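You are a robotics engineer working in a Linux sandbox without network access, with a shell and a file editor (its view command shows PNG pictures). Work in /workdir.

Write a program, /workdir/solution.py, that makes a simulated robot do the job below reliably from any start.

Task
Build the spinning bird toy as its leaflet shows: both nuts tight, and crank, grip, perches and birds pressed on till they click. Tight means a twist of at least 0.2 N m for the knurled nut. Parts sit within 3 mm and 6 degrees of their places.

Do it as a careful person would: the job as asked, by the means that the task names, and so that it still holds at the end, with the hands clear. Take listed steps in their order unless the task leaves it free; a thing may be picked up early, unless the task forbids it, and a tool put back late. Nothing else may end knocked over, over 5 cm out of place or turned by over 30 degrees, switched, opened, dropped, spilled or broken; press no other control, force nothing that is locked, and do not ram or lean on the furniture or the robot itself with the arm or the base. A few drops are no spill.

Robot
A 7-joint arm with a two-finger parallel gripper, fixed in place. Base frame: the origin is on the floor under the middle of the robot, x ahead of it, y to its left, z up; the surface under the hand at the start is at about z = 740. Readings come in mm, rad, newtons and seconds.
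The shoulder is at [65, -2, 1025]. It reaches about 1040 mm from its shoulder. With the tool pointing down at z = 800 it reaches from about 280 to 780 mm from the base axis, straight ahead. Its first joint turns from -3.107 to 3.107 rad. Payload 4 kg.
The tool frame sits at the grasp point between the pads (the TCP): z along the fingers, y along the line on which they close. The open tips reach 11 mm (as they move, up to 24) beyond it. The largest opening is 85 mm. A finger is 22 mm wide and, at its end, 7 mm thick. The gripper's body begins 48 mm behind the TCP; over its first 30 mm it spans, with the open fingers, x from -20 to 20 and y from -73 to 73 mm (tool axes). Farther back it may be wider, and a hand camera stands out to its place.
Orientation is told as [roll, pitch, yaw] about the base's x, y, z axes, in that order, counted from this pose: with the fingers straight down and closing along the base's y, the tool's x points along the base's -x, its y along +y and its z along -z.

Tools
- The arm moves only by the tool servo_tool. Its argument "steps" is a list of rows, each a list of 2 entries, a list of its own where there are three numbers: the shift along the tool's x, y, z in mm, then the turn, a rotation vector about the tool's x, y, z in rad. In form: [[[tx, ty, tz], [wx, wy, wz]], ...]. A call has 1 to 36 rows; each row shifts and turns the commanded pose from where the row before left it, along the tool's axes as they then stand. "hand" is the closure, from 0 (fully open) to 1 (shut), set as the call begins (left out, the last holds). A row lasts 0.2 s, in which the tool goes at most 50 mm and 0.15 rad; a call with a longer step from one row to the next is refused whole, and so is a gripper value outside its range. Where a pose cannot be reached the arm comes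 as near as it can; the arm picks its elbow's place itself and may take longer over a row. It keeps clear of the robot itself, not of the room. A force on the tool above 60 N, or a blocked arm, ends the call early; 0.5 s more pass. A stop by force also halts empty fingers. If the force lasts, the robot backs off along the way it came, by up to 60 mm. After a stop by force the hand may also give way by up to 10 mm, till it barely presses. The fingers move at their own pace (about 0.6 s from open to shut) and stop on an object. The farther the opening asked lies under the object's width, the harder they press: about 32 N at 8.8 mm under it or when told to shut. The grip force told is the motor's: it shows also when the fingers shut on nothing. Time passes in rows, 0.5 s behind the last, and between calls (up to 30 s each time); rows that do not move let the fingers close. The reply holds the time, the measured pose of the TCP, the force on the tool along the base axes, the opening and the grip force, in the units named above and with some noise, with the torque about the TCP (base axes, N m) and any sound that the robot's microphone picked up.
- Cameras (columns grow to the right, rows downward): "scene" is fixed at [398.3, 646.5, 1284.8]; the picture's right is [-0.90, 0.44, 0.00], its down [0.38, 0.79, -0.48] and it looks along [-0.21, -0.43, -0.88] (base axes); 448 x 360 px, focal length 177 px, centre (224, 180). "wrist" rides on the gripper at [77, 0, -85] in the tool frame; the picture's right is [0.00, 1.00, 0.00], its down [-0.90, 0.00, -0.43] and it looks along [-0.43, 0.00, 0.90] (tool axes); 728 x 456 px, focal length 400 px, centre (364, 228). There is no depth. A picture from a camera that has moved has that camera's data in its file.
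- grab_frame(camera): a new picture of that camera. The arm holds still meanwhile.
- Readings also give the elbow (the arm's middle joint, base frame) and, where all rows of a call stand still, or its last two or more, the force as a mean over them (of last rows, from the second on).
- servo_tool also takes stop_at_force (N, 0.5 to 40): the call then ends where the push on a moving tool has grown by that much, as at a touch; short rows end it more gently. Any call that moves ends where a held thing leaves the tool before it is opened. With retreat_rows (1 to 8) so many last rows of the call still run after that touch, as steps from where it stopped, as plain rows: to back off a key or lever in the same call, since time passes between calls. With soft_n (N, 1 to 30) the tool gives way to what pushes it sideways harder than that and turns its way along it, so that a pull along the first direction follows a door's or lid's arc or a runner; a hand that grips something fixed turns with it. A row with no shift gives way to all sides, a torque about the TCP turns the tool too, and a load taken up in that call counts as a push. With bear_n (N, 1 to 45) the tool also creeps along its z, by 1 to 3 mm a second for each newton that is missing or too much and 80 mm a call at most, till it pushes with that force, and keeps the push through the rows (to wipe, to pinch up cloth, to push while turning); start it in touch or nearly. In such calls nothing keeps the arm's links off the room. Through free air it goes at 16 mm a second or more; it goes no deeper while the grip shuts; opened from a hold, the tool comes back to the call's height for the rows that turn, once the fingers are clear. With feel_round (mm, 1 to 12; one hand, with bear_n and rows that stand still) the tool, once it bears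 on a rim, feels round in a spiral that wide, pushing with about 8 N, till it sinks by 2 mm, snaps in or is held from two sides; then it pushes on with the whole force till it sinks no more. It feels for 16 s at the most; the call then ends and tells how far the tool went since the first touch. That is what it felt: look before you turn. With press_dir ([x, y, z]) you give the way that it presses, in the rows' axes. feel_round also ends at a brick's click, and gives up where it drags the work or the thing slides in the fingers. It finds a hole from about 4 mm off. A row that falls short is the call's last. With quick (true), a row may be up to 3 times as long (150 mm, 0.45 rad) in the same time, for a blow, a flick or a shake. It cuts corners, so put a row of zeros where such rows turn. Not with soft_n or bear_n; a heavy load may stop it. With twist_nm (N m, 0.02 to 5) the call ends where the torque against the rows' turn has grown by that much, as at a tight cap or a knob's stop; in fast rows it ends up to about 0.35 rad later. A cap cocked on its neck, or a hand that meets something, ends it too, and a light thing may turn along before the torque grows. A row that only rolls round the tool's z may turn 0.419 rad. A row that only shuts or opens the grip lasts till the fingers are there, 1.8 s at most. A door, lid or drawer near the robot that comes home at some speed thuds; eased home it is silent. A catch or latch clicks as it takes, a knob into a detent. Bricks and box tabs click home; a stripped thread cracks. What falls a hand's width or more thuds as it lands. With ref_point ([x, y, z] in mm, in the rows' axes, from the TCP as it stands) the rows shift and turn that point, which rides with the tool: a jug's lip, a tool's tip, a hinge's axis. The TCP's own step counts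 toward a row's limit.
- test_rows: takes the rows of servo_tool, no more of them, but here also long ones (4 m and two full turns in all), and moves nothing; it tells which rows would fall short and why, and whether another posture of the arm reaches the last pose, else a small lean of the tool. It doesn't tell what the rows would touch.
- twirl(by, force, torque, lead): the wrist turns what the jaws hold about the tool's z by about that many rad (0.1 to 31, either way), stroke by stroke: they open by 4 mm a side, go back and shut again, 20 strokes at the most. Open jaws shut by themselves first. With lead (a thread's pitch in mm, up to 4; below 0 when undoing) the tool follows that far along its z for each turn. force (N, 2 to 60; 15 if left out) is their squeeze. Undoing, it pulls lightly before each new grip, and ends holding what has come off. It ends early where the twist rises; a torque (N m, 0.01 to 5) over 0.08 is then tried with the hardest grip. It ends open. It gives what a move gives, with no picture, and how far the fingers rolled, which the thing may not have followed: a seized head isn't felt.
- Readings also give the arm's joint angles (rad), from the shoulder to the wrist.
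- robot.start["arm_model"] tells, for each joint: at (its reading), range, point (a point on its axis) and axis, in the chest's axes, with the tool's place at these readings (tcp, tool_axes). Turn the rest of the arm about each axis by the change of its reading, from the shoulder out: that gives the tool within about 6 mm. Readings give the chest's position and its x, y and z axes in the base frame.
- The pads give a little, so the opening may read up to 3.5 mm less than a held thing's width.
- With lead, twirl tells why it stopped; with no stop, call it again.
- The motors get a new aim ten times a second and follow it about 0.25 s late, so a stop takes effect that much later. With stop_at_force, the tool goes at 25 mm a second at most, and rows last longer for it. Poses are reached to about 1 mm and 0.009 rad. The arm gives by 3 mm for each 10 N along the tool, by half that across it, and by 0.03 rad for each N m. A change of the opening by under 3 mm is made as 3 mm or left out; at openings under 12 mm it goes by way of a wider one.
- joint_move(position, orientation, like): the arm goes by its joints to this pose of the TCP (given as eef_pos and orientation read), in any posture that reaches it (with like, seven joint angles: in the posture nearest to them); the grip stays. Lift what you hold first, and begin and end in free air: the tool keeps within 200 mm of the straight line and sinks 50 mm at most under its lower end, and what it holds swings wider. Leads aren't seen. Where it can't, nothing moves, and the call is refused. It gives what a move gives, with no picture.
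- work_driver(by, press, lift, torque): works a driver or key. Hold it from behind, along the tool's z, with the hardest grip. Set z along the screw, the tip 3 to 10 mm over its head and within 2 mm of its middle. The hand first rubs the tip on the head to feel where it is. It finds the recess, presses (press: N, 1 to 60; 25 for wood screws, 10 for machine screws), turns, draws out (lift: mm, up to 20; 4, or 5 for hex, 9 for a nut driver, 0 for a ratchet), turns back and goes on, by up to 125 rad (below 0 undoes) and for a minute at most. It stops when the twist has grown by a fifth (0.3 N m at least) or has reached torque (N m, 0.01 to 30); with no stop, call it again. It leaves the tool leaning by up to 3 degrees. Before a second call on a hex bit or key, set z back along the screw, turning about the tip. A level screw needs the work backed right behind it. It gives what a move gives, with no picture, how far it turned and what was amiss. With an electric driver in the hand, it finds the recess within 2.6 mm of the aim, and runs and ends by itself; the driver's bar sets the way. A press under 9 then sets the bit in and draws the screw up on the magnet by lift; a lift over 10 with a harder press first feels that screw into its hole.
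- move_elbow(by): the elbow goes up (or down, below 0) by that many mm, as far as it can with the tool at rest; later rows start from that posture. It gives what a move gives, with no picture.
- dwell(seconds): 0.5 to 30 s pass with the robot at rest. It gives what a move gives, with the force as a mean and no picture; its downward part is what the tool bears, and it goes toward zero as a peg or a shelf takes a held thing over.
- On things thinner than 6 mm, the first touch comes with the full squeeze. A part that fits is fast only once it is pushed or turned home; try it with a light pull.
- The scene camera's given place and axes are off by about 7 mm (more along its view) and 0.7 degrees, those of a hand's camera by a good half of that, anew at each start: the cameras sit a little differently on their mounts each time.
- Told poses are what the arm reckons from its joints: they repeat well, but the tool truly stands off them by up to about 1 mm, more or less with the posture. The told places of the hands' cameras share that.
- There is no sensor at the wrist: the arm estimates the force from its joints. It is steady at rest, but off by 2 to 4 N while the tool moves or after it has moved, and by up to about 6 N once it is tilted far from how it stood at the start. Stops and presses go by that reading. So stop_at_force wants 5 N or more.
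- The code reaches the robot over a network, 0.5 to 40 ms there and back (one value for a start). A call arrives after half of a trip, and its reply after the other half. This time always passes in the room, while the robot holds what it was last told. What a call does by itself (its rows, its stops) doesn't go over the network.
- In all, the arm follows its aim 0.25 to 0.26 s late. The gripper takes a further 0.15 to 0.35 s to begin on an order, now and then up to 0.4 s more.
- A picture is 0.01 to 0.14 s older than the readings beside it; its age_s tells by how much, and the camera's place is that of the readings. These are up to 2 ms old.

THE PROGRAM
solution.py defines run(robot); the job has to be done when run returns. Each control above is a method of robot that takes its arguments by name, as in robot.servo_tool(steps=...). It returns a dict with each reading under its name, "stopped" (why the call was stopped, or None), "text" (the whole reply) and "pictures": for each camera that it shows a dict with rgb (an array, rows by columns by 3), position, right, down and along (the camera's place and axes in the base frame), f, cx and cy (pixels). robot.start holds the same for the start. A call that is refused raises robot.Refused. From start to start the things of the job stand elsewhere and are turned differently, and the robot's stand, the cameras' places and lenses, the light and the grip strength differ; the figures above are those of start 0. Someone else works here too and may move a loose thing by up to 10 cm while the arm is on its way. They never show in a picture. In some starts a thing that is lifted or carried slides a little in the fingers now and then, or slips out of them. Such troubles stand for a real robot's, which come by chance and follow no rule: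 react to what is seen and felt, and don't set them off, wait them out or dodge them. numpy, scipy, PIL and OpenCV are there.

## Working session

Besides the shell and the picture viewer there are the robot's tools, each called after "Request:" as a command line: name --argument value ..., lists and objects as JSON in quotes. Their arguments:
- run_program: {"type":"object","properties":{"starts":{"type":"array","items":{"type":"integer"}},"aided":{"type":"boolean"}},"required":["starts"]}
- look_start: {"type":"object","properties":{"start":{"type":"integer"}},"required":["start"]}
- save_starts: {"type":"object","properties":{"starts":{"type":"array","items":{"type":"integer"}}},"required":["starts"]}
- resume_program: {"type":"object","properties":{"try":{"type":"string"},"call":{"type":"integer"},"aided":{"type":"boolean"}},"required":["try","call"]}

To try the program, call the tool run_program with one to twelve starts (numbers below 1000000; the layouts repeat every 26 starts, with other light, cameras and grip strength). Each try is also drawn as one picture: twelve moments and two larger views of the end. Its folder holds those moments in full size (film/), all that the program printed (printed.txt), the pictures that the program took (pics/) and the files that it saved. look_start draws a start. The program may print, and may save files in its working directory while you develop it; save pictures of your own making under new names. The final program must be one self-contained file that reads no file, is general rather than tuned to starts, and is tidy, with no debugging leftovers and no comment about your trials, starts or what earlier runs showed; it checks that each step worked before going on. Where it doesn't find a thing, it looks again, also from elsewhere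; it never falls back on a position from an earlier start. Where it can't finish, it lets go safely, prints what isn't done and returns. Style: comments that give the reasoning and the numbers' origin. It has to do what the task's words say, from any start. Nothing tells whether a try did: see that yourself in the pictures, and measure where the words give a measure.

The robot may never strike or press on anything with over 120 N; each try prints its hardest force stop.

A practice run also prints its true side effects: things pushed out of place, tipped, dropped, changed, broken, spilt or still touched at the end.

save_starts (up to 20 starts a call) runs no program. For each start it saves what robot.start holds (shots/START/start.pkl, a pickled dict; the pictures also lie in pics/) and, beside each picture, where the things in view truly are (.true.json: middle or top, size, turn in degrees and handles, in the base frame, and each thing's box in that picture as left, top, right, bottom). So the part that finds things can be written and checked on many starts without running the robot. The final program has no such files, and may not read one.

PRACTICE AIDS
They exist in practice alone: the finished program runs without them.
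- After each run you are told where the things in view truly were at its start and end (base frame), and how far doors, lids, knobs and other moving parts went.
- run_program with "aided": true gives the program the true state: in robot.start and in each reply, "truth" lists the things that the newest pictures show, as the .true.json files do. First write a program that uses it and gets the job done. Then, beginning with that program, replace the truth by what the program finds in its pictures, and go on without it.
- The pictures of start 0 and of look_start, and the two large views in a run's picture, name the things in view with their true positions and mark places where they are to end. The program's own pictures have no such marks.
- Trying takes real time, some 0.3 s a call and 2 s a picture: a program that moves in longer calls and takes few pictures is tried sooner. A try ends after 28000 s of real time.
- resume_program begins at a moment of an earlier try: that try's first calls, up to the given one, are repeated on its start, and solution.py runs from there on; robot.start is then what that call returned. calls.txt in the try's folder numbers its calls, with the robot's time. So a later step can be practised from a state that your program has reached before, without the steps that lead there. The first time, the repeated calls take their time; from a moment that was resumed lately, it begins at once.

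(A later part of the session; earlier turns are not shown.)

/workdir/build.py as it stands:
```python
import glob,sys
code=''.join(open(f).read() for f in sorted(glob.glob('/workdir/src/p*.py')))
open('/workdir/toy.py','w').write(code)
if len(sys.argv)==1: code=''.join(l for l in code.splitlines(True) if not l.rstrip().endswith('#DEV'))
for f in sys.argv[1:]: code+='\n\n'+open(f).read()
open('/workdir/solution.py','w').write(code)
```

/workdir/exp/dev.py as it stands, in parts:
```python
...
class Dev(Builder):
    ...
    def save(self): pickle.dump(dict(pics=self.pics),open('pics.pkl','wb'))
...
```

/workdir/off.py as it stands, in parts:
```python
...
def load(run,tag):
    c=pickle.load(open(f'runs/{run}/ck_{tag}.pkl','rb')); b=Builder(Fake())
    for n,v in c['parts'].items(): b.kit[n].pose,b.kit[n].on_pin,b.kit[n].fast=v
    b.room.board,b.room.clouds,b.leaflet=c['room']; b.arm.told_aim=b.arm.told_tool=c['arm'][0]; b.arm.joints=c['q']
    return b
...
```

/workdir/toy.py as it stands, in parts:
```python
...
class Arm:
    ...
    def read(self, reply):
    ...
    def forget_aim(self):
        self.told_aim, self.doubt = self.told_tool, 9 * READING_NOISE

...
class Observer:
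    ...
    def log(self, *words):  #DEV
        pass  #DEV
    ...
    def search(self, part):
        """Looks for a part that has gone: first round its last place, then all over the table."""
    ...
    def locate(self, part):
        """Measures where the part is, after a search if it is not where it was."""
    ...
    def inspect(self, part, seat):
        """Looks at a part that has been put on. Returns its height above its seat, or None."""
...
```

```bash
cd /workdir && grep -n -A40 "CHECKPOINT first nut" runs/026_start323/log.txt | cut -c1-260; cat src/p4_vision.py
```

```text
77:CHECKPOINT first nut 251.8 cpu 43
78-257 measure first nut q0.84 at [330 483 757] d [0.5 0.1 0. ] [-0.2 -0.4  1. ] tilt 0.4 pics [62, 63] 
79-257 plan first nut 2 [(1.6, 43.6, [-0.0, 0.0, -1.0])]
80-263 pregrasp first nut q0.88 at [330 483 757] d [-0.2 -0.   0.2] [  0.1  -0.1 165. ] tilt 0.1 pics [64] 
81-267 closed first nut 24.0 [0.25 0.  ] [ 1.2 -1.2 -2.8]
82-267 hold first nut q0.90 at [330 483 757] d [-0.   0.   0.2] [ 0.  -0.4  0. ] tilt 0.3 pics [65] 
83-268 hold first nut q0.88 at [330 483 783] d [-0.1  0.   0.1] [ 0. -0.  0.] tilt 0.3 pics [66] 
84-273 hold first nut q0.81 at [636 390 820] d [0.1 0.  0. ] [-0.   0.5 -0. ] tilt 0.9 pics [67] 
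85-273 parent base q0.84 at [512 417 778] d [ 0.  -0.7 -0. ] [-0.   0.   0.1] tilt 0.3 pics [67] 
86-277 down pos [0.1 0.6 6.9] F [ 1.  -1.9 -0.1] w 24.0 stopped in row 3: the force on the tool changed by as much a []
87-339 twirl pos [ 0.2 -0.1  4.9] F [-1.5 -0.6 -2.7] w 36.0  ['fingers rolled: 15.359', 'strokes: 6']
88-414 twirl pos [0.5 0.4 0.5] F [-1.7 -0.7 -1.5] w 36.0  ['fingers rolled: 15.708', 'strokes: 6']
89-464 twirl pos [ 1.   0.7 -1.5] F [-0.7 -1.8 -2.4] w 36.8 the twist at the wrist rose to the torque asked for ['fingers rolled: 6.51', 'strokes: 5']
90-473 inspect first nut q0.84 at [636 391 800] d [ 0.2  0.2 -0.1] [-0.   0.   0.1] tilt 0.3 pics [68, 69] 
91-CHECKPOINT second nut 473.0 cpu 50
92-482 measure second nut q0.83 at [437 671 747] d [ 0.9 -0.1 -1.8] [-0.6  0.8 12.4] tilt 1.0 pics [70, 71] 
93-482 plan second nut 2 []
94-491 pregrasp second nut q0.75 at [437 671 747] d [ 0.2  0.  -0. ] [  -0.2    0.  -135. ] tilt 0.1 pics [72] 
95-495 closed second nut 24.0 [1.07 0.  ] [ 1.  -2.6 -1.6]
96-495 hold second nut q0.75 at [437 671 746] d [ 0.6 -0.1  0.2] [ 0.1 -0.1  0. ] tilt 0.2 pics [73] tight 0.75 loose 0.77
97-497 hold second nut q0.75 at [438 671 772] d [ 0.2  0.1 -0.3] [0.  0.2 0. ] tilt 0.1 pics [74] 
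98-499 hold second nut q0.75 at [194 481 778] d [ 0.1  0.1 -0.2] [-0.2 -0.4 -0. ] tilt 0.7 pics [75] 
99-507 measure second nut q0.82 at [194 481 757] d [0.3 0.  0.5] [ 0.5 -0.3  0. ] tilt 0.5 pics [76, 77] 
100-507 plan second nut 2 [(0.9, 43.6, [-0.0, -0.0, -1.0])]
101-511 pregrasp second nut q0.74 at [194 482 757] d [ 0.1  0.1 -0. ] [ -0.2   0.1 -15. ] tilt 0.2 pics [78] 
102-515 closed second nut 25.6 [0.31 0.  ] [ 0.1 -1.1 -1.8]
103-515 hold second nut q0.75 at [194 481 757] d [ 0.1 -0.   0.2] [-0.  -0.2 -0. ] tilt 0.5 pics [79] tight 0.75 loose 0.76
104-517 hold second nut q0.75 at [194 482 783] d [-0.1 -0.   0.1] [ 0. -0. -0.] tilt 0.5 pics [80] 
105-521 hold second nut q0.76 at [390 443 820] d [-0.1  0.   0.1] [ 0.1 -0.7  0. ] tilt 0.4 pics [81] 
106-521 parent base q0.83 at [512 418 778] d [0.  0.5 0. ] [0.  0.1 0. ] tilt 0.3 pics [81] 
107-525 down pos [-0.   0.   7.3] F [-0.7 -0.6 -2. ] w 25.6 stopped in row 3: the force on the tool changed by as much a []
108-588 twirl pos [-0.3  0.3  5.3] F [-0.7 -3.8 -2.8] w 37.9  ['fingers rolled: 15.882', 'strokes: 6']
109-661 twirl pos [-1.1 -0.5  1.3] F [-0.8 -1.7 -4.7] w 36.0  ['fingers rolled: 15.708', 'strokes: 6']
110-703 twirl pos [-0.5 -0.7  1.1] F [-1.7 -0.9 -1.6] w 36.0 the twist at the wrist rose to the torque asked for ['fingers rolled: 5.864', 'strokes: 4']
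111-709 inspect second nut q0.84 at [389 443 800] d [-0.1 -0.7  0.1] [ 0.1  0.1 -1.4] tilt 0.3 pics [82, 83] 
112-CHECKPOINT crank 709.0 cpu 63
113-709 refused [ 0.74  1.06  0.    0.83 -0.35  1.64 -0.96] would fall short: row 3 (row 3: joint 6 at its end (1 is at the shoulder); short by 8.0 mm and 0.0 rad; no clear posture reaches the last pose from here; it does with the tool turned by [0.227, -0.07,
114-END done 709.0


# ----------------------------------------------------------------------------------------------
# Pictures: colours, outlines, and fitting a shape's outline to the edges seen
# ----------------------------------------------------------------------------------------------

# Hue from, hue to (degrees) and least saturation of each material, after white balance.
COLOURS = {"red": (-20, 10, 0.36), "brown": (9, 30, 0.24), "walnut": (9, 30, 0.22),
           "wood": (22, 39, 0.27), "yellow": (38, 60, 0.45), "green": (80, 150, 0.22),
           "blue": (198, 240, 0.38), "orange": (14, 36, 0.55)}
UNDECIDED = 0.45     # the likeness that tells neither for nor against a colour


def hue_and_saturation(rgb):
    r, g, b = np.moveaxis(rgb, -1, 0)
    top = np.maximum(np.maximum(r, g), b)
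    hue = np.degrees(np.arctan2(np.sqrt(3) * (g - b), 2 * r - g - b))
    # The 12 grey levels added keep the grain of dark pixels from passing for colour.
    return hue, (top - np.minimum(np.minimum(r, g), b)) / (top + 12)


def likeness(hue, saturation, colour):
    """From 0 to 1: how well pixels match a material's colour."""
    first, last, least = COLOURS[colour]
    inside = (last - first) / 2 - np.abs(wrap(hue - (first + last) / 2, 360))
    return np.clip(0.5 + inside / 6, 0, 1) * np.clip(0.5 + (saturation - least) / 0.16, 0, 1)


class View:
    """A picture of the hand camera, with the place it was taken from."""

    def __init__(self, picture, width, screws, errors):
        rgb = cv2.GaussianBlur(picture["rgb"].astype(np.float32), (0, 0), 0.6)
        # Board and table are all but grey and fill most pictures: they give the white balance.
        sample = rgb[::4, ::4].reshape(-1, 3)
        sample = sample[(sample.min(1) > 35) & (sample.max(1) < 250)]
        tints = sample / sample.mean(1, keepdims=True)
        cast = np.ones(3)
        for allowed in (0.14, 0.07):
            grey = tints[np.abs(tints - cast).max(1) < allowed]
            cast = np.median(grey, axis=0) if len(grey) > 300 else cast
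        self.rgb = rgb / cast.astype(np.float32)
        axes = np.c_[picture["right"], picture["down"], picture["along"]]
        self.told = pose(picture["position"], Rotation.from_matrix(axes).as_matrix())
        self.focal = picture["f"]
        self.centre = np.array([picture["cx"], picture["cy"]]) - 0.5
        self.size = np.array(rgb.shape[1::-1])
        low, high = hand_boxes(width)
        self.fingers = Shape([("black", a + CORNERS * (b - a)) for a, b in zip(low[:10], high[:10])])
        self.hand = {}       # shapes and poses of the fingers and of what they hold
        self.screws, self.masks, self.counts = screws, {}, 1.0
        self.correct(errors)

    def correct(self, errors):
        """Allows for the errors of the camera's seat and of the joints' zeros."""
        seat = small_move(errors[6:] @ self.screws) @ self.told
        self.camera = seat @ small_move(errors)
        self.eye = self.camera[:3, 3]
        self.tool = self.hand[self.fingers] = seat @ inv(MOUNT)

    def project(self, points):
        local = (points - self.eye) @ self.camera[:3, :3]
        return local[..., :2] / np.maximum(local[..., 2:], 1e-3) * self.focal + self.centre

    def rays(self, pixels):
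        flat = (np.asarray(pixels, float) - self.centre) / self.focal
        return unit(np.insert(flat, 2, 1.0, axis=-1)) @ self.camera[:3, :3].T

    def inside(self, pixels, margin=2):
        return np.all((pixels > margin) & (pixels < self.size - 1 - margin), axis=-1)

    def sample(self, pixels, image=None):
        grid = np.asarray(pixels, np.float32)
        return cv2.remap(self.rgb if image is None else image, grid[..., 0], grid[..., 1],
                         cv2.INTER_LINEAR, borderMode=cv2.BORDER_REPLICATE)

    def mask(self, colour, blur=0.0):
        if (colour, blur) not in self.masks:
            mask = likeness(*hue_and_saturation(self.rgb), colour).astype(np.float32)
            mask = UNDECIDED + self.counts * (mask - UNDECIDED)
            self.masks[colour, blur] = cv2.GaussianBlur(mask, (0, 0), blur) if blur else mask
        return self.masks[colour, blur]

    def blocked(self, rays, distances, others, colours=None):
        """Whether any of the others (shape, pose) lies on these rays before the distances.

        With colours, a piece that lies behind also counts if it has the ray's colour.
        """
        hidden = np.zeros(len(rays), bool)
        for shape, place in others:
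            eye, local = carry(inv(place), self.eye), rays @ place[:3, :3]
            near = length(np.cross(shape.middle - eye, local)) < shape.radius
            if near.any():
                met = shape.hits(eye, local[near])
                hidden[near] |= met.min(axis=1) < distances[near]
                if colours is not None:
                    behind = np.char.replace(shape.colours, "walnut", "brown")[met.argmin(axis=1)]
                    hidden[near] |= np.isfinite(met.min(axis=1)) & (behind == colours[near])
        return hidden


def outline(shape, place, view, others=(), keen=False, spacing=2.5):
    """The visible outline: points (shape's frame), outward normals (pixels), colours inside.

    Unless keen, it leaves out what stands against another thing of the same colour.
    """
    points, normals, owners = [], [], []
    loops = []
    for index, (colour, corners) in enumerate(shape.pieces):
        if colour == "plain":
            continue
        pixels = view.project(carry(place, corners))
        order = cv2.convexHull(pixels.astype(np.float32), returnPoints=False)[:, 0]
        loops.append((index, corners[order], pixels[order]))
    eye = carry(inv(place), view.eye)
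    for index, (_, x, z, radius, facing) in enumerate(shape.circles, len(shape.pieces)):
        corners = circle(radius, z, x, 48)
        steepness = (eye[2] - z) / length(eye - [x, 0, z])
        if facing * steepness > 0.2 if facing else abs(steepness) < 0.7:
            loops.append((index, corners, view.project(carry(place, corners))))
    for index, corners, pixels in loops:
        edges = np.roll(pixels, -1, axis=0) - pixels
        side = np.sign(np.sum(pixels[:, 0] * edges[:, 1] - pixels[:, 1] * edges[:, 0]))
        run = np.r_[0, np.cumsum(length(edges))]
        at = np.arange(spacing / 2, min(run[-1], 4000), spacing)
        edge = np.searchsorted(run, at) - 1
        share = ((at - run[edge]) / (run[edge + 1] - run[edge]))[:, None]
        points.append(corners[edge] * (1 - share) + corners[(edge + 1) % len(corners)] * share)
        normals.append(side * unit(edges[edge, ::-1] * [1, -1]))
        owners.append(np.full(len(at), index))
    points, normals, owners = np.vstack(points), np.vstack(normals), np.concatenate(owners)
    colours = np.array([*shape.colours, *[ring[0] for ring in shape.circles]])
    # An edge shows where the ray just outside it meets nothing nearer, nor the same colour.
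    pixels = view.project(carry(place, points))
    rays, distances = view.rays(pixels + 1.5 * normals), length(points - eye)
    met = shape.hits(eye, rays @ place[:3, :3])
    count = len(shape.pieces)
    on_face = owners >= count
    alike = (colours[:count] == colours[owners, None]) & ~on_face[:, None]
    hides = (met < distances[:, None] - np.where(on_face, 3.0, -1.0)[:, None]) | (alike & (met < 1e9))
    hides[np.flatnonzero(~on_face), owners[~on_face]] = False
    shown = ~hides.any(axis=1) & view.inside(pixels, 4)
    hand = [item for item in view.hand.items() if item[0] is not shape]
    shown &= ~view.blocked(rays, distances, [*hand, *others], None if keen else colours[owners])
    return points[shown], normals[shown], colours[owners[shown]]


def find_edges(view, pixels, normals, colours, reach, keen):
    """How far along each normal the colour ends (pixels), and how surely (0 to 1).

    keen: any step in the picture counts too, as shaded flanks lose their colour. That is only
    safe where the pose is all but known.
    """
    steps = np.arange(-reach - 4, reach + 4.01, 0.5)
    rgb = view.sample(pixels[:, None] + normals[:, None] * steps[:, None])
    hue, saturation = hue_and_saturation(rgb)
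    drop = np.zeros((len(pixels), len(steps) - 16))
    for colour in np.unique(colours):
        rows = colours == colour
        light = np.log(rgb[rows].mean(axis=2) + 10)
        rise = light[:, 10:-6] - light[:, 6:-10]
        if colour in COLOURS:
            total = np.cumsum(likeness(hue[rows], saturation[rows], colour), axis=1)
            drop[rows] = (total[:, 7:-9] - total[:, 2:-14] - total[:, 13:-3] + total[:, 8:-8]) / 5
        else:    # bare metal has no colour of its own: a step of 10 % in brightness is a sure edge
            drop[rows] = np.abs(rise) / (np.abs(rise) + 0.08)
        if colour == "brown":    # its shaded side is too dark to show a hue
            drop[rows] = np.maximum(drop[rows], np.clip(rise * 2, 0, 0.7))
    if keen:
        change = np.abs(np.log((rgb[:, 10:-6] + 15) / (rgb[:, 6:-10] + 15))).max(axis=2)
        drop = np.maximum(drop, 0.8 * change / (change + 0.15))
    offsets = steps[8:-8]
    best = np.argmax(drop * (1 - 0.4 * (offsets / reach) ** 2), axis=1)
    rows = np.arange(len(pixels))
    sure = np.clip((drop[rows, best] - 0.15) / 0.4, 0, 1)
    # The colour test only finds the pixel; the edge lies where the mix of both sides is steepest.
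    window = rgb[rows[:, None], best[:, None] + np.arange(3, 14)]
    mix = np.sum(window * unit(window[:, :2].sum(1) - window[:, -2:].sum(1))[:, None], axis=2)
    slope = np.maximum(mix[:, :-2] - mix[:, 2:], 0) ** 2 + 1e-6
    # Shading makes coloured parts look half a pixel smaller than their known sizes.
    shaded = 0.45 * np.isin(colours, list(COLOURS))
    return offsets[best] + slope @ np.arange(-2, 2.01, 0.5) / slope.sum(axis=1) + shaded, sure


class Match:
    """A shape's outline in one view, paired with the edges found near it."""

    def __init__(self, shape, place, view, reach, others=(), keen=False):
        self.view = view
        self.points, self.normals, colours = outline(shape, place, view, others, keen)
        self.found, self.sure = np.zeros((0, 2)), np.zeros(0)
        if len(self.points):
            pixels = view.project(carry(place, self.points))
            offsets, self.sure = find_edges(view, pixels, self.normals, colours, reach, keen and reach < 4)
            self.found = pixels + self.normals * offsets[:, None]

    def linearised(self, place):
        """The misses (pixels), and how a small move of the shape or the camera makes up for them."""
        view, seen = self.view, inv(self.view.camera) @ place
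        local = carry(seen, self.points)
        flat = local[:, :2] / local[:, 2:]
        pull = np.c_[self.normals, -np.sum(self.normals * flat, axis=1)] * view.focal / local[:, 2:]
        own = pull @ seen[:3, :3]
        misses = np.sum((self.found - flat * view.focal - view.centre) * self.normals, axis=1)
        return misses, np.c_[own, np.cross(self.points, own)], -np.c_[pull, np.cross(local, pull)]


def fit(shape, place, views, reaches=(8, 5, 3, 2), others=(), prior=None, keen=False):
    """Moves the shape till its outline lies on the edges in all views.

    prior: (pose, frame, six standard deviations along and about that frame's axes).
    Returns the pose, and the share of the outline that lies on an edge.
    """
    quality = 0.0
    for reach in reaches:
        matches = [Match(shape, place, view, reach, others, keen) for view in views]
        sure = np.concatenate([match.sure for match in matches])
        if len(sure) < 12:
            return place, 0.0
        for _ in range(3):
            misses, rows, _ = map(np.concatenate, zip(*[match.linearised(place) for match in matches]))
            weights = sure / (1 + (misses / (0.25 * reach)) ** 2)
            # Light damping holds still what the outline cannot tell, as the spin of a cylinder.
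            normal = rows.T @ (rows * weights[:, None]) + np.diag([0.3] * 3 + [300.0] * 3)
            pull = rows.T @ (weights * misses)
            if prior is not None:    # neighbouring edge points err together: count them as 2 px off
                expected, frame, spread = prior
                off = inv(frame) @ place @ inv(expected) @ frame
                own = inv(frame) @ place
                lever = np.cross(own[:3, 3], own[:3, :3].T).T
                carried = np.block([[own[:3, :3], lever], [np.zeros((3, 3)), own[:3, :3]]])
                stiff = carried.T * (2.0 / np.asarray(spread, float)) ** 2
                normal += stiff @ carried
                pull -= stiff @ np.r_[off[:3, 3], rotvec(off)]
            place = place @ small_move(np.linalg.solve(normal, pull))
        quality = np.mean(sure * np.exp(-(misses / 1.2) ** 2))
    return place, quality


# How far the camera's seat (mm, rad) and the joints' zeros (rad) are likely to be off.
LIKELY_ERRORS = np.array([4.0] * 3 + [0.007] * 3 + [0.0015] * 7)


def calibrate(shape, place, views):
    """Finds the errors of the camera's seat and the joints' zeros, from views of one shape.

    Returns them, the shape's pose and the share of its outline that lies on an edge.
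    """
    errors = np.zeros(13)
    stiffness = np.r_[np.zeros(6), (2.0 / LIKELY_ERRORS) ** 2]    # edge points count as 2 px off
    damping = np.r_[[0.3] * 3, [300.0] * 3, np.zeros(13)]
    for view in views:
        view.correct(errors)
    for reach in (3, 2, 2, 2):
        matches = []
        for view in views:    # at first the views disagree, so each finds its edges by itself
            own = place
            if reach == 3:
                own, _ = fit(shape, place, [view], (16, 10, 6, 4),
                             prior=(place, place, [5, 5, 5, 0.02, 0.02, 0.03]))
            matches.append(Match(shape, own, view, reach))
        sure = np.concatenate([match.sure for match in matches])
        for scale in (20, 3, 1, 0.5) if reach == 3 else (0.5, 0.5):
            misses, rows = [], []
            for match in matches:
                view, (miss, by_shape, by_camera) = match.view, match.linearised(place)
                shifts, turns = np.split(view.screws, 2, axis=1)
                axes = view.camera[:3, :3]
                by_joints = by_camera @ np.c_[(shifts + np.cross(turns, view.eye)) @ axes, turns @ axes].T
                misses, rows = misses + [miss], rows + [np.c_[by_shape, by_camera, by_joints]]
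            misses, rows = np.concatenate(misses), np.vstack(rows)
            weights = sure / (1 + (misses / scale) ** 2)
            step = np.linalg.solve(rows.T @ (rows * weights[:, None]) + np.diag(stiffness + damping),
                                   rows.T @ (weights * misses) - stiffness * np.r_[np.zeros(6), errors])
            place, errors = place @ small_move(step), errors + step[6:]
            for view in views:
                view.correct(errors)
    return errors, place, np.mean(sure * np.exp(-(misses / 1.2) ** 2))


def even_tilts(step):
    return [turned(swing(Z, up)) for up in even_directions(step)]


TURNS = np.concatenate([tilt @ spins(20) for tilt in even_tilts(rad(18))])


def overlap(shape, places, views):
    """For each pose, how much of the silhouette lies on the shape's colours, less what lies beside."""
    points, normals, colours = shape.facets
    world = points @ places[:, :3, :3].transpose(0, 2, 1) + places[:, None, :3, 3]
    total = np.zeros(len(places))
    for view in views:
        sight = np.einsum("nij,ni->nj", places[:, :3, :3], view.eye - world.mean(axis=1))
        sizes = np.maximum(sight @ normals.T, 0) / length(sight)[:, None] ** 3
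        sizes *= shape.exposed[np.argmax(sight @ SIGHTS.T, axis=1)]
        pixels = view.project(world)
        tests = [(colour, colour, 1) for colour in set(colours) & set(COLOURS)]
        # A bird's white wing is known by lacking the body's colour.
        for colour, sought, sign in tests + [("white", shape.colour, -1)] * ("white" in colours):
            own = colours == colour
            likely = view.sample(pixels[:, own], view.mask(sought, 1.0)) - UNDECIDED
            total += sign * np.sum(sizes[:, own] * likely, axis=1)
    return total


# On either side of a nut: rings in its hole, round the hole, just inside the rim and just outside.
NUT_RINGS = np.array([np.vstack([circle(r, z, count=10) for r, z in zip((2.6, 6, 11, 14.2), heights)])
                      for heights in ([0, 0, NUT_BOSS, NUT_BOSS], [NUT_TOP] * 4)])


def nut_marks(places, views):
    """For each pose of a nut, how plainly the views show its dark hole and its rim: up to 1 each."""
    marks, weights = np.zeros((2, len(places)))
    for view in views:
        facing = np.sum(places[:, :3, 2] * unit(view.eye - places[:, :3, 3]), axis=1)
        world = NUT_RINGS[(facing > 0) * 1] @ places[:, :3, :3].transpose(0, 2, 1) + places[:, None, :3, 3]
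        light = np.log(view.sample(view.project(world)).mean(axis=2) + 10) / 0.3    # 30 % counts in full
        hole, face, rim, beyond = np.split(light, 4, axis=1)
        weight = np.clip(np.abs(facing) * 4 - 0.8, 0, 1)    # a face seen edge-on tells nothing
        steps = np.clip([face - hole, np.abs(rim - beyond), -np.abs(rim - face)], -1, 1)
        marks, weights = marks + weight * steps.sum(axis=0).mean(axis=1), weights + weight
    return marks / np.maximum(weights, 0.6 * len(views))


def rough_nut_poses(middle, views, count):
    """The best few of all tilts, each at its best place within 15 mm of that middle."""
    shifts = np.mgrid[-15:16:2.5, -15:16:2.5, -15:16:3.0].reshape(3, -1).T
    found = []
    for tilt in even_tilts(rad(24)):
        places = np.tile(pose(middle) @ tilt @ pose(-NUT.middle), (len(shifts), 1, 1))
        places[:, :3, 3] += shifts
        scores = nut_marks(places, views)
        found.append((scores.max(), places[scores.argmax()]))
    return [place for _, place in sorted(found, key=lambda item: -item[0])[:count]]


def rough_poses(shape, places, views, count, spread):
    """The best few of the poses, each bettered by trying others round it.

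    spread: how far these may lie, along and about the base's axes.
    """
    kept = []
    for index in np.argsort(-overlap(shape, places, views))[:400]:
        traces = np.sum(places[index, :3, :3] * places[kept, :3, :3], axis=(1, 2))
        if len(kept) < 3 * count and np.all(traces < 2.7):    # over 32 degrees from those kept
            kept.append(index)
    places, random = places[kept] @ pose(shape.centroid), np.random.default_rng(1)
    for size in (1.5, 1, 1, 0.7, 0.7, 0.5, 0.3):
        nudges = random.normal(size=(40, 6)) * size * spread
        nudges[0] = 0
        tried = np.repeat(places[:, None], 40, axis=1)
        tried[..., :3, :3] = Rotation.from_rotvec(nudges[:, 3:]).as_matrix() @ tried[..., :3, :3]
        tried[..., :3, 3] += nudges[:, :3]
        scores = overlap(shape, tried.reshape(-1, 4, 4) @ pose(-shape.centroid), views).reshape(-1, 40)
        places = tried[np.arange(len(kept)), scores.argmax(axis=1)]
    return list(places[np.argsort(-scores.max(axis=1))[:count]] @ pose(-shape.centroid))


def blob_middle(colour, near, radius, views, z=None):
    """Where the rays through the middles of the colour's patches round that point meet (at z)."""
    normal, pull = 0.002 * np.eye(3), 0.002 * near
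    if z is not None:
        normal, pull = normal + np.diag(100 * Z), pull + 100 * z * Z
    for view in views:
        rows, columns = np.nonzero(view.mask(colour) > 0.5)
        pixels, centre = np.c_[columns, rows], view.project(near)
        for _ in range(3):
            close = pixels[length(pixels - centre) < radius * view.focal / length(near - view.eye)]
            centre = close.mean(axis=0) if len(close) else centre
        ray = view.rays(centre)
        across = np.eye(3) - np.outer(ray, ray)
        normal, pull = normal + across, pull + across @ view.eye
    return np.linalg.solve(normal, pull)
```

```bash
cd /workdir && cat > exp/e4.py <<'EOF'
def run(robot):
    b=Dev(robot); real=sys.stdout; sys.stdout=open('log.txt','w')
    c=pickle.load(open('/workdir/runs/026_start323/ck_crank.pkl','rb'))
    for n,v in c['parts'].items(): b.kit[n].pose,b.kit[n].on_pin,b.kit[n].fast=v
    b.room.board,b.room.clouds,b.leaflet=c['room']; b.arm.errors=c['m']; b.arm.bias=c['arm'][2]; b.arm.read(robot.start); b.arm.forget_aim()
    nut=b.kit['second nut']
    print('base before',b.base.pose)
    print(b.inspect(nut,nut.pose))
    b.locate(b.base)
    print('base after',b.base.pose)
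    print(b.inspect(nut,nut.pose))
    b.save(); sys.stdout.flush(); sys.stdout=real
EOF
python3 build.py exp/dev.py exp/e4.py
```

```text
(no output)
```

Request:
resume_program --try "025_start323" --call 295

```text
start 323: the program ran to its end; ended at 755 s after 28 calls; force stops 0; side effects: none; picture: runs/027_start323/film.png
truly, at the start (base frame, mm): toy base middle [513.0, 417.0, 778.0], turned 168.0 degrees; green gear middle [232.0, 432.0, 768.0], turned 168.0 degrees; red gear middle [330.0, 762.0, 763.0], turned 68.0 degrees; yellow gear middle [206.0, 646.0, 768.0], turned 85.0 degrees; blue gear middle [294.0, 568.0, 768.0], turned -44.0 degrees; gear bridge middle [395.0, 291.0, 761.0], turned -47.0 degrees; knurled nut middle [438.0, 671.0, 747.0], turned 83.0 degrees; knurled nut middle [331.0, 483.0, 757.0], turned 10.0 degrees; green crank middle [399.0, 155.0, 754.0], turned -122.0 degrees; crank grip middle [748.0, 48.0, 758.0], turned 93.0 degrees; red perch middle [681.0, 272.0, 805.0], turned -47.0 degrees; red bird middle [546.0, 46.0, 759.0], turned 46.0 degrees; yellow perch middle [627.0, 221.0, 787.0], turned -47.0 degrees; yellow bird middle [762.0, 215.0, 759.0], turned -88.0 degrees; blue bird middle [720.0, 101.0, 759.0], turned 150.0 degrees; grey work board middle [457.0, 349.0, 751.0], turned -47.0 degrees
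truly, at the end (base frame, mm): toy base middle [509.0, 416.0, 778.0], turned 170.0 degrees; green gear middle [586.0, 402.0, 790.0], turned 147.0 degrees; red gear middle [530.0, 412.0, 790.0], turned 34.0 degrees; yellow gear middle [482.0, 421.0, 790.0], turned -9.0 degrees; blue gear middle [434.0, 430.0, 790.0], turned -117.0 degrees; gear bridge middle [509.0, 416.0, 789.0], turned 170.0 degrees; knurled nut middle [385.0, 439.0, 800.0], turned 79.0 degrees; knurled nut middle [633.0, 394.0, 800.0], turned 35.0 degrees; green crank middle [398.0, 154.0, 754.0], turned -121.0 degrees; crank grip middle [748.0, 48.0, 758.0], turned 93.0 degrees; red perch middle [681.0, 272.0, 805.0], turned -47.0 degrees; red bird middle [546.0, 46.0, 759.0], turned 46.0 degrees; yellow perch middle [627.0, 221.0, 787.0], turned -47.0 degrees; yellow bird middle [762.0, 215.0, 759.0], turned -88.0 degrees; blue perch middle [587.0, -20.0, 757.0], turned -6.0 degrees; blue bird middle [720.0, 101.0, 759.0], turned 150.0 degrees
```

```bash
cd /workdir && cat runs/027_start323/log.txt; python3 - <<'EOF'
import json,glob
for f in sorted(glob.glob('/workdir/runs/025_start323/pics/*.json'))[:3]: print(f, open(f).read()[:600])
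EOF
ls runs/025_start323/pics | sed -n 1,400p | grep png | tr '\n' ' '
```

```text
base before [[ -0.98  -0.21  -0.   512.43]
 [  0.21  -0.98  -0.   417.29]
 [ -0.    -0.01   1.   771.  ]
 [  0.     0.     0.     1.  ]]
742 inspect second nut q0.19 at [389 444 803] d [-0.1  0.1  3.6] [ 0.   0.  -3.8] tilt 0.3 pics [0, 1] 
None
750 measure base q0.80 at [509 417 778] d [-3.3 -0.7  0.4] [-0.6  0.2  2. ] tilt 0.3 pics [2, 3, 4] 
base after [[ -0.98  -0.17   0.   509.11]
 [  0.17  -0.98   0.01 416.55]
 [ -0.     0.01   1.   771.35]
 [  0.     0.     0.     1.  ]]
755 inspect second nut q0.76 at [385 439 800] d [-0.4 -0.4 -0.4] [ 0.  -0.  -4.7] tilt 0.3 pics [5, 6] 
-0.3604493891975835
/workdir/runs/025_start323/pics/000_scene.json {"position": [55.4, 648.1, 1286.1], "right": [-0.3314, -0.9435, 0.0], "down": [-0.6774, 0.2379, -0.6961], "along": [0.6568, -0.2307, -0.7179], "f": 195.9, "cx": 224.0, "cy": 180.0, "age_s": 0.072}
/workdir/runs/025_start323/pics/000_wrist.json {"position": [315.5, 167.7, 1109.3], "right": [-0.0, 1.0, -0.0], "down": [0.9021, 0.0, 0.4315], "along": [0.4315, 0.0, -0.9021], "f": 399.5, "cx": 364.0, "cy": 228.0, "age_s": 0.03}
/workdir/runs/025_start323/pics/005_wrist.json {"position": [215.1, 427.1, 1204.7], "right": [0.9388, -0.3446, -0.0022], "down": [-0.334, -0.9086, -0.2507], "along": [0.0844, 0.236, -0.9681], "f": 399.5, "cx": 364.0, "cy": 228.0, "age_s": 0.043}
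000_scene.png 000_wrist.png 005_wrist.png 008_wrist.png 011_wrist.png 015_wrist.png 019_wrist.png 022_wrist.png 025_wrist.png 028_wrist.png 032_wrist.png 035_wrist.png 038_wrist.png 042_wrist.png 046_wrist.png 050_wrist.png 053_wrist.png 057_wrist.png 060_wrist.png 064_wrist.png 067_wrist.png 072_wrist.png 075_wrist.png 079_wrist.png 082_wrist.png 086_wrist.png 091_wrist.png 093_wrist.png 097_wrist.png 105_wrist.png 108_wrist.png 115_wrist.png 118_wrist.png 122_wrist.png 126_wrist.png 128_wrist.png 132_wrist.png 140_wrist.png 143_wrist.png 146_wrist.png 150_wrist.png 153_wrist.png 158_wrist.png 160_wrist.png 163_wrist.png 171_wrist.png 174_wrist.png 178_wrist.png 181_wrist.png 184_wrist.png 189_wrist.png 191_wrist.png 194_wrist.png 202_wrist.png 205_wrist.png 208_wrist.png 212_wrist.png 215_wrist.png 218_wrist.png 223_wrist.png 225_wrist.png 228_wrist.png 236_wrist.png 239_wrist.png 242_wrist.png 246_wrist.png 249_wrist.png 253_wrist.png 256_wrist.png 259_wrist.png 275_wrist.png 278_wrist.png 281_wrist.png 284_wrist.png 288_wrist.png 292_wrist.png 294_wrist.png 297_wrist.png 304_wrist.png 307_wrist.png 310_wrist.png 314_wrist.png 317_wrist.png 320_wrist.png 337_wrist.png 340_wrist.png 345_wrist.png 348_wrist.png 351_wrist.png 355_wrist.png 357_wrist.png 360_wrist.png 367_wrist.png 371_wrist.png 374_wrist.png 377_wrist.png 380_wrist.png 383_wrist.png 386_wrist.png 389_wrist.png 392_wrist.png 395_wrist.png 398_wrist.png 401_wrist.png 404_wrist.png 407_wrist.png 410_wrist.png 413_wrist.png 416_wrist.png 419_wrist.png 422_wrist.png 425_wrist.png 429_wrist.png 432_wrist.png 435_wrist.png 438_wrist.png 441_wrist.png 444_wrist.png 448_wrist.png 450_wrist.png 453_wrist.png 460_wrist.png 463_wrist.png 467_wrist.png 470_wrist.png 473_wrist.png 476_wrist.png 479_wrist.png 482_wrist.png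 485_wrist.png 488_wrist.png 491_wrist.png 494_wrist.png 497_wrist.png 500_wrist.png 506_wrist.png 509_wrist.png 512_wrist.png 516_wrist.png 518_wrist.png 521_wrist.png 528_wrist.png 531_wrist.png 534_wrist.png 537_wrist.png 540_wrist.png 543_wrist.png 546_wrist.png 550_wrist.png 554_wrist.png 556_wrist.png 559_wrist.png 566_wrist.png 569_wrist.png 572_wrist.png 575_wrist.png 578_wrist.png 581_wrist.png 584_wrist.png 587_wrist.png 590_wrist.png 593_wrist.png 596_wrist.png 600_wrist.png 603_wrist.png 606_wrist.png 611_wrist.png 614_wrist.png 618_wrist.png 621_wrist.png 624_wrist.png 627_wrist.png 630_wrist.png 633_wrist.png 636_wrist.png 639_wrist.png 642_wrist.png 645_wrist.png 648_wrist.png 651_wrist.png 654_wrist.png 657_wrist.png 660_wrist.png 663_wrist.png 666_wrist.png 669_wrist.png 672_wrist.png 676_wrist.png 679_wrist.png 682_wrist.png 685_wrist.png 688_wrist.png 692_wrist.png 694_wrist.png 697_wrist.png 701_wrist.png 704_wrist.png 707_wrist.png 710_wrist.png 713_wrist.png 
```

```bash
cd /workdir && tail -n 42 runs/025_start323/calls.txt | tr '\n' ';'; python3 - <<'EOF'
import cv2,glob,numpy as np
fs=sorted(glob.glob('/workdir/runs/025_start323/pics/*_wrist.png'))[-12:]
ims=[]
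for f in fs:
    im=cv2.resize(cv2.imread(f),(486,304)); cv2.putText(im,f[-13:-10],(5,20),0,0.7,(0,0,255),2); ims.append(im)
cv2.imwrite('/workdir/v/s.png',np.vstack([np.hstack(ims[i:i+3]) for i in range(0,12,3)]))
EOF
```

```text
644 1165.9 s servo_tool;645 1165.9 s grab_frame;646 1167.3 s servo_tool;647 1167.3 s grab_frame;648 1167.7 s test_rows;649 1172.2 s servo_tool;650 1172.2 s grab_frame;651 1174.9 s servo_tool;652 1176.0 s servo_tool;653 1176.0 s grab_frame;654 1176.7 s test_rows;655 1177.6 s servo_tool;656 1177.6 s grab_frame;657 1178.6 s servo_tool;658 1179.7 s servo_tool;659 1179.8 s grab_frame;660 1180.1 s test_rows;661 1181.1 s servo_tool;662 1181.1 s grab_frame;663 1182.1 s servo_tool;664 1183.2 s servo_tool;665 1183.3 s grab_frame;666 1183.6 s test_rows;667 1184.6 s servo_tool;668 1185.7 s servo_tool;669 1185.7 s grab_frame;670 1185.9 s test_rows;671 1186.9 s servo_tool;672 1186.9 s grab_frame;673 1187.8 s servo_tool;674 1189.0 s servo_tool;675 1189.0 s grab_frame;676 1189.3 s test_rows;677 1190.2 s servo_tool;678 1190.3 s grab_frame;679 1191.3 s servo_tool;680 1192.3 s servo_tool;681 1193.4 s servo_tool;682 1195.1 s servo_tool;683 1195.2 s test_rows;684 1195.3 s test_rows;685 1196.0 s servo_tool;
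```

View /workdir/v/s.png

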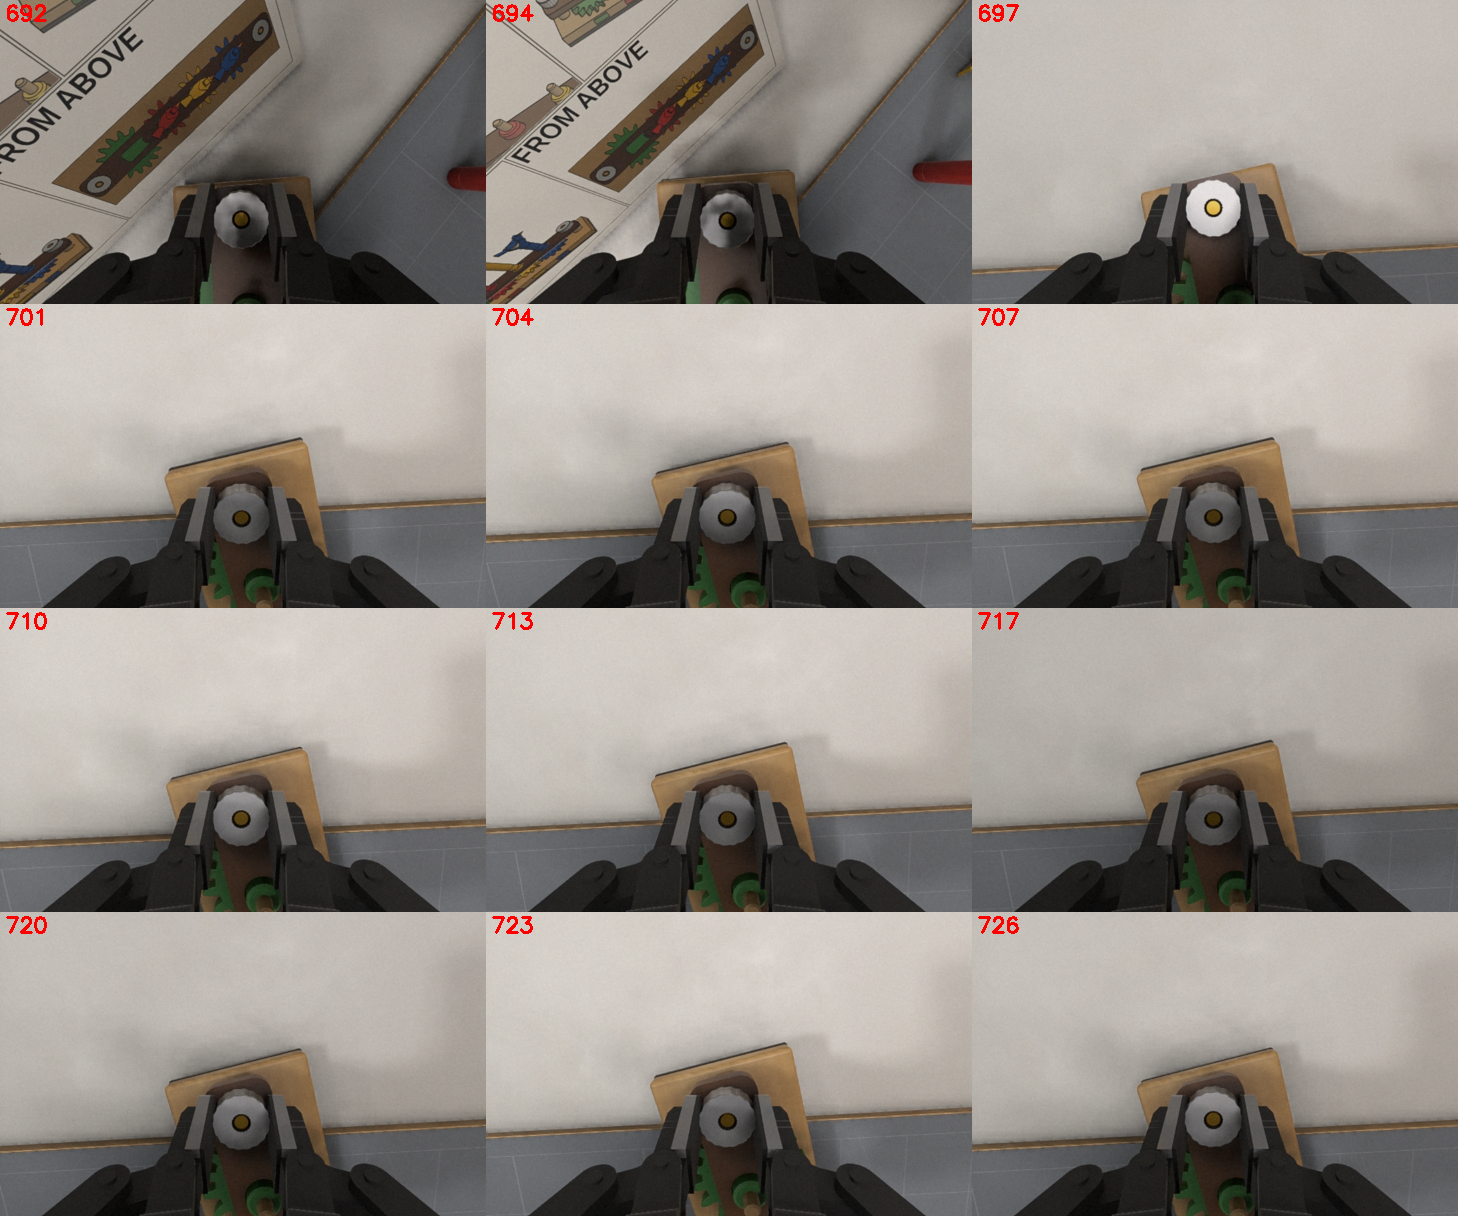

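```bash
cd /workdir && grep -hE "TROUBLE" runs/01[6-9]*/log.txt runs/02*/log.txt | sed -E 's/^[0-9]+ //; s/(red|green|blue|yellow|first|second) //; s/row [0-9]+/row N/g' | cut -c1-130 | sort | uniq -c | sort -rn | head -30; grep -h Setback runs/025*/printed.txt | cut -c1-120 | sort | uniq -c
python3 - <<'EOF'
import re,glob,collections,numpy as np
H=collections.defaultdict(list)
for f in glob.glob('/workdir/runs/02[12]*/log.txt'):
    L=open(f).read().splitlines()
    for i,l in enumerate(L):
        m=re.search(r'inspect (.*?) q([\d.]+) at .*? d \[(.*?)\]',l)
        if m:
            nxt=L[i+1] if i+1<len(L) else ''
            pressed=' top ' in nxt or ('refused' in nxt and ' top ' in ' '.join(L[i+1:i+5]))
            H[m[1].split()[-1],pressed].append((float(m[2]),*map(float,m[3].split())))
for k,v in sorted(H.items()):
    v=np.array(v); print(k,len(v),'q min',v[:,0].min(),'h',np.percentile(v[:,3],[0,10,50,90,100]).round(1),'lat max',np.hypot(v[:,1],v[:,2]).max().round(1))
EOF
grep -h " feel " runs/02[12]*/log.txt | cut -c1-330 | head -30
```

```text
     23 TROUBLE the arm stopped short (stopped in row N: the held thing left the tool; the commanded pose is now the measuone) stopped in 
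     11 TROUBLE there is no room to work with the bird None
      9 TROUBLE there is no way to the grip's place None
      8 TROUBLE there is no way to put the grip down None
      7 TROUBLE there is no way to put the bridge down None
      5 TROUBLE the grip is no longer where it was None
      5 TROUBLE the bird is nowhere to be seen None
      4 TROUBLE there is no room to work with the nut None
      4 TROUBLE the perch is no longer where it was None
      4 TROUBLE the nut cannot be made out None
      4 TROUBLE the grip is not on its pin None
      4 TROUBLE the fingers missed the perch None
      3 TROUBLE there is no way to the perch None
      3 TROUBLE the nut is not tight yet None
      3 TROUBLE the crank will not lie so that it can be mounted None
      2 TROUBLE there is no way to put the crank down None
      2 TROUBLE there is no room to work with the grip None
      2 TROUBLE the grip does not keep still in the fingers None
      2 TROUBLE the fingers missed the grip None
      2 TROUBLE the fingers missed the crank None
      1 TROUBLE there is no place to look from None
      1 TROUBLE the views of the base do not agree None
      1 TROUBLE the perch will not go onto its pin None
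      1 TROUBLE the nut is nowhere to be seen None
      1 TROUBLE the nut is not on its pin None
      1 TROUBLE the gear is no longer where it was None
      1 TROUBLE the bridge has slipped out None
      1 TROUBLE the bird is not on its pin None
      1 TROUBLE the bird is no longer where it was None
      1 TROUBLE something is in the way at the crank None
      3 Setback: the arm stopped short (stopped in row 10: the held thing left the tool; the commanded pose is now the measured 
      1 Setback: the arm stopped short (stopped in row 1: the force on the tool passed its limit at 68 N (the readings are from 
      2 Setback: the arm stopped short (stopped in row 1: the force on the tool passed its limit at 76 N (the readings are from 
      1 Setback: the arm stopped short (stopped in row 2: the force on the tool passed its limit at 60 N (the readings are from 
      1 Setback: the arm stopped short (stopped in row 3: the force on the tool passed its limit at 63 N (the readings are from 
      2 Setback: the arm stopped short (stopped in row 4: the held thing left the tool; the commanded pose is now the measured o
      3 Setback: the arm stopped short (stopped in row 5: the held thing left the tool; the commanded pose is now the measured o
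      2 Setback: the arm stopped short (stopped in row 6: the held thing left the tool; the commanded pose is now the measured o
      1 Setback: the second nut is not on its pin.
      1 Setback: the yellow bird is no longer where it was.
      1 Setback: the yellow gear is no longer where it was.
('bird', False) 68 q min 0.13 h [-0.9 -0.2  0.1  0.5  1.4] lat max 2.2
('bird', True) 10 q min 0.4 h [1.2 1.2 1.3 1.7 1.8] lat max 1.4
('bridge', False) 23 q min 0.55 h [-0.4 -0.3  0.   0.7  1.1] lat max 2.4
('crank', False) 23 q min 0.5 h [-1.4 -0.9 -0.5 -0.2  3.7] lat max 1.0
('gear', False) 96 q min 0.41 h [-1.  -0.4 -0.1  0.2  0.7] lat max 1.6
('grip', False) 23 q min 0.52 h [-0.2  0.   0.5  0.7  3. ] lat max 1.4
('nut', False) 46 q min 0.55 h [-0.8 -0.4  0.   0.5  1.2] lat max 1.4
('perch', False) 69 q min 0.42 h [-1.2 -0.8 -0.2  0.1  2.3] lat max 2.2
('perch', True) 2 q min 0.61 h [-0.2 -0.1  0.4  0.9  1. ] lat max 0.8
221 feel pos [-1.2  0.2 -0.8] F [ 1.1 -1.7 -0.6] w 17.6 stopped in row 3: it sank and bears again, or is held from t ['the tool went since the first touch: [-1.4, -0.2, -15.1]']
300 feel pos [-2.4 -2.2 -0.1] F [-3.2 -3.3  2.1] w 34.0 stopped in row 3: it sank and bears again, or is held from t ['the tool went since the first touch: [-2.6, -2.2, -3.9]']
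1284 feel pos [0.3 0.9 1.7] F [ 0.9 -3.7  0.4] w 14.4 stopped in row 3: it sank and bears again, or is held from t ['the tool went since the first touch: [-0.3, 0.5, -6.9]']
1082 feel pos [ 0.8 -3.2 -2.2] F [-0.2  1.4  0.7] w 14.4 stopped in row 3: it sank and bears again, or is held from t ['the tool went since the first touch: [0.9, -4.0, -9.5]']
187 feel pos [-0.2 -0.2 -0.7] F [-0.2 -0.9 -0.3] w 17.6 stopped in row 3: it sank and bears again, or is held from t ['the tool went since the first touch: [-1.0, -0.8, -15.8]']
252 feel pos [-0.4  0.  -0.6] F [ 1.   0.1 -0.7] w 17.6 stopped in row 3: it sank and bears again, or is held from t ['the tool went since the first touch: [-0.5, -0.5, -15.5]']
1296 feel pos [0.3 0.9 0.1] F [-1.9 -0.5  1.8] w 14.5 stopped in row 3: it sank and bears again, or is held from t ['the tool went since the first touch: [0.2, 0.4, -7.1]']
956 feel pos [5.9 2.7 0.3] F [-2.1  2.3 -0.1] w 15.6 stopped in row 3: it sank and bears again, or is held from t ['the tool went since the first touch: [5.1, 2.0, -11.0]']
197 feel pos [ 0.2  0.4 -0.5] F [-0.9  1.1  3.1] w 17.7 stopped in row 3: it sank and bears again, or is held from t ['the tool went since the first touch: [-0.1, 0.4, -15.4]']
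184 feel pos [-0.4 -0.3 -1. ] F [-1.5  0.2  0.1] w 17.9 stopped in row 3: it sank and bears again, or is held from t ['the tool went since the first touch: [-1.0, -0.3, -15.4]']
121 feel pos [-2.  -1.9 -0.8] F [-1.5 -1.1  0.2] w 17.5 stopped in row 3: it sank and bears again, or is held from t ['the tool went since the first touch: [-1.7, -1.5, 0.0]']
251 feel pos [ 0.4  0.3 -0.8] F [ 1.6 -1.   0.7] w 33.9 stopped in row 3: it sank and bears again, or is held from t ['the tool went since the first touch: [0.9, 0.4, -11.3]']
182 feel pos [-0.   0.3 -0.5] F [ 2.3 -1.3  3.9] w 17.7 stopped in row 3: it sank and bears again, or is held from t ['the tool went since the first touch: [-0.7, -0.1, -15.8]']
910 feel pos [-0.4 -0.2 -0.2] F [-0.6  1.8  2.3] w 43.9 stopped in row 3: it sank and bears again, or is held from t ['the tool went since the first touch: [-1.2, -0.9, -8.6]', 'heard: snap']
172 feel pos [-0.2 -0.1 -0.6] F [0.2 0.7 3. ] w 17.6 stopped in row 3: it sank and bears again, or is held from t ['the tool went since the first touch: [-0.8, 0.0, -15.7]']
230 feel pos [-0.   0.5 -0.3] F [0.8 0.1 1.9] w 17.9 stopped in row 3: it sank and bears again, or is held from t ['the tool went since the first touch: [-0.3, 0.4, -15.4]']
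927 feel pos [0.2 0.3 5.4] F [1.4 0.2 2.4] w 44.2 stopped in row 3: it sank and bears again, or is held from t ['the tool went since the first touch: [-0.1, -0.7, -10.4]', 'heard: snap']
1065 feel pos [0.6 4.2 3.4] F [1.7 0.3 0.1] w 16.0 stopped in row 3: it sank and bears again, or is held from t ['the tool went since the first touch: [0.5, 3.0, -9.0]']
1202 feel pos [-0.4 -0.9 -0.2] F [ 0.2 -1.6  2.3] w 14.4 stopped in row 3: it sank and bears again, or is held from t ['the tool went since the first touch: [-0.1, -1.0, -8.0]', 'heard: snap']
198 feel pos [ 0.2 -0.  -0.7] F [-0.5  2.9  7.9] w 17.7  ['the tool went since the first touch: [-0.2, 0.1, -0.5]']
944 feel pos [-1.   3.7  0.8] F [ 2.3  0.8 -0.8] w 15.6 stopped in row 3: it sank and bears again, or is held from t ['the tool went since the first touch: [-0.8, 2.9, -8.5]']
```

```bash
cd /workdir && cat > solution.py <<'EOF'
def run(robot):
    print(robot.start["text"][:1200])
EOF
python3 - <<'EOF'
import cv2,numpy as np
ims=[]
for n in (304,310,314,317,320,337):
    im=cv2.imread(f'/workdir/runs/025_start323/pics/{n}_wrist.png')[150:440,180:550]; im=cv2.resize(im,None,fx=1.3,fy=1.3); cv2.putText(im,str(n),(5,20),0,0.7,(0,0,255),2); ims.append(im)
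cv2.imwrite('/workdir/v/s.png',np.vstack([np.hstack(ims[i:i+3]) for i in range(0,6,3)]))
EOF
```

```text
(no output)
```

Request:
resume_program --try "025_start323" --call 288

```text
start 323: the program ran to its end; ended at 541 s after 0 calls; force stops 0; side effects: birds nut0 is still touched; picture: runs/028_start323/film.png
truly, at the start (base frame, mm): toy base middle [513.0, 417.0, 778.0], turned 168.0 degrees; green gear middle [232.0, 432.0, 768.0], turned 168.0 degrees; red gear middle [330.0, 762.0, 763.0], turned 68.0 degrees; yellow gear middle [206.0, 646.0, 768.0], turned 85.0 degrees; blue gear middle [294.0, 568.0, 768.0], turned -44.0 degrees; gear bridge middle [395.0, 291.0, 761.0], turned -47.0 degrees; knurled nut middle [438.0, 671.0, 747.0], turned 83.0 degrees; knurled nut middle [331.0, 483.0, 757.0], turned 10.0 degrees; green crank middle [399.0, 155.0, 754.0], turned -122.0 degrees; crank grip middle [748.0, 48.0, 758.0], turned 93.0 degrees; red perch middle [681.0, 272.0, 805.0], turned -47.0 degrees; red bird middle [546.0, 46.0, 759.0], turned 46.0 degrees; yellow perch middle [627.0, 221.0, 787.0], turned -47.0 degrees; yellow bird middle [762.0, 215.0, 759.0], turned -88.0 degrees; blue bird middle [720.0, 101.0, 759.0], turned 150.0 degrees; grey work board middle [457.0, 349.0, 751.0], turned -47.0 degrees
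truly, at the end (base frame, mm): toy base middle [512.0, 416.0, 778.0], turned 168.0 degrees; red gear middle [533.0, 411.0, 790.0], turned 33.0 degrees; yellow gear middle [485.0, 421.0, 790.0], turned -11.0 degrees; blue gear middle [438.0, 431.0, 790.0], turned -118.0 degrees; gear bridge middle [512.0, 416.0, 789.0], turned 168.0 degrees; knurled nut middle [389.0, 441.0, 807.0], turned 88.0 degrees; green crank middle [398.0, 154.0, 754.0], turned -122.0 degrees; red bird middle [546.0, 46.0, 759.0], turned 46.0 degrees; grey work board middle [457.0, 349.0, 751.0], turned -47.0 degrees; bird toy leaflet middle [715.0, 582.0, 873.0], turned -53.0 degrees
time: 540.7
eef_pos: [387.8, 440.9, 827.5]
orientation: [-0.01, 0.038, -2.586]
ft_force: [12.7, 2.0, 4.5]
mean force: [-0.69, -1.49, 5.08]
torque: [0.41, -0.17, -0.04]
grip_width: 25.6
grip_force: 41.7
joint angles: [0.962, 0.757, 0.049, 1.477, -0.037, 0.871, -0.347]
elbow: [230.0, 234.1, 1330.3]
joints allow a turn about the tool's z of: [3.316, -4.189]
the tool went since the first touch: [-1.6, -3.4, -4.6]
chest position: [0.4, -0.2, 1024.8]
chest axes: [[1.0, 0.0, -0.0002], [0.0, 1.0, 0.0], [0.0002, 0.0, 1.0]]
```

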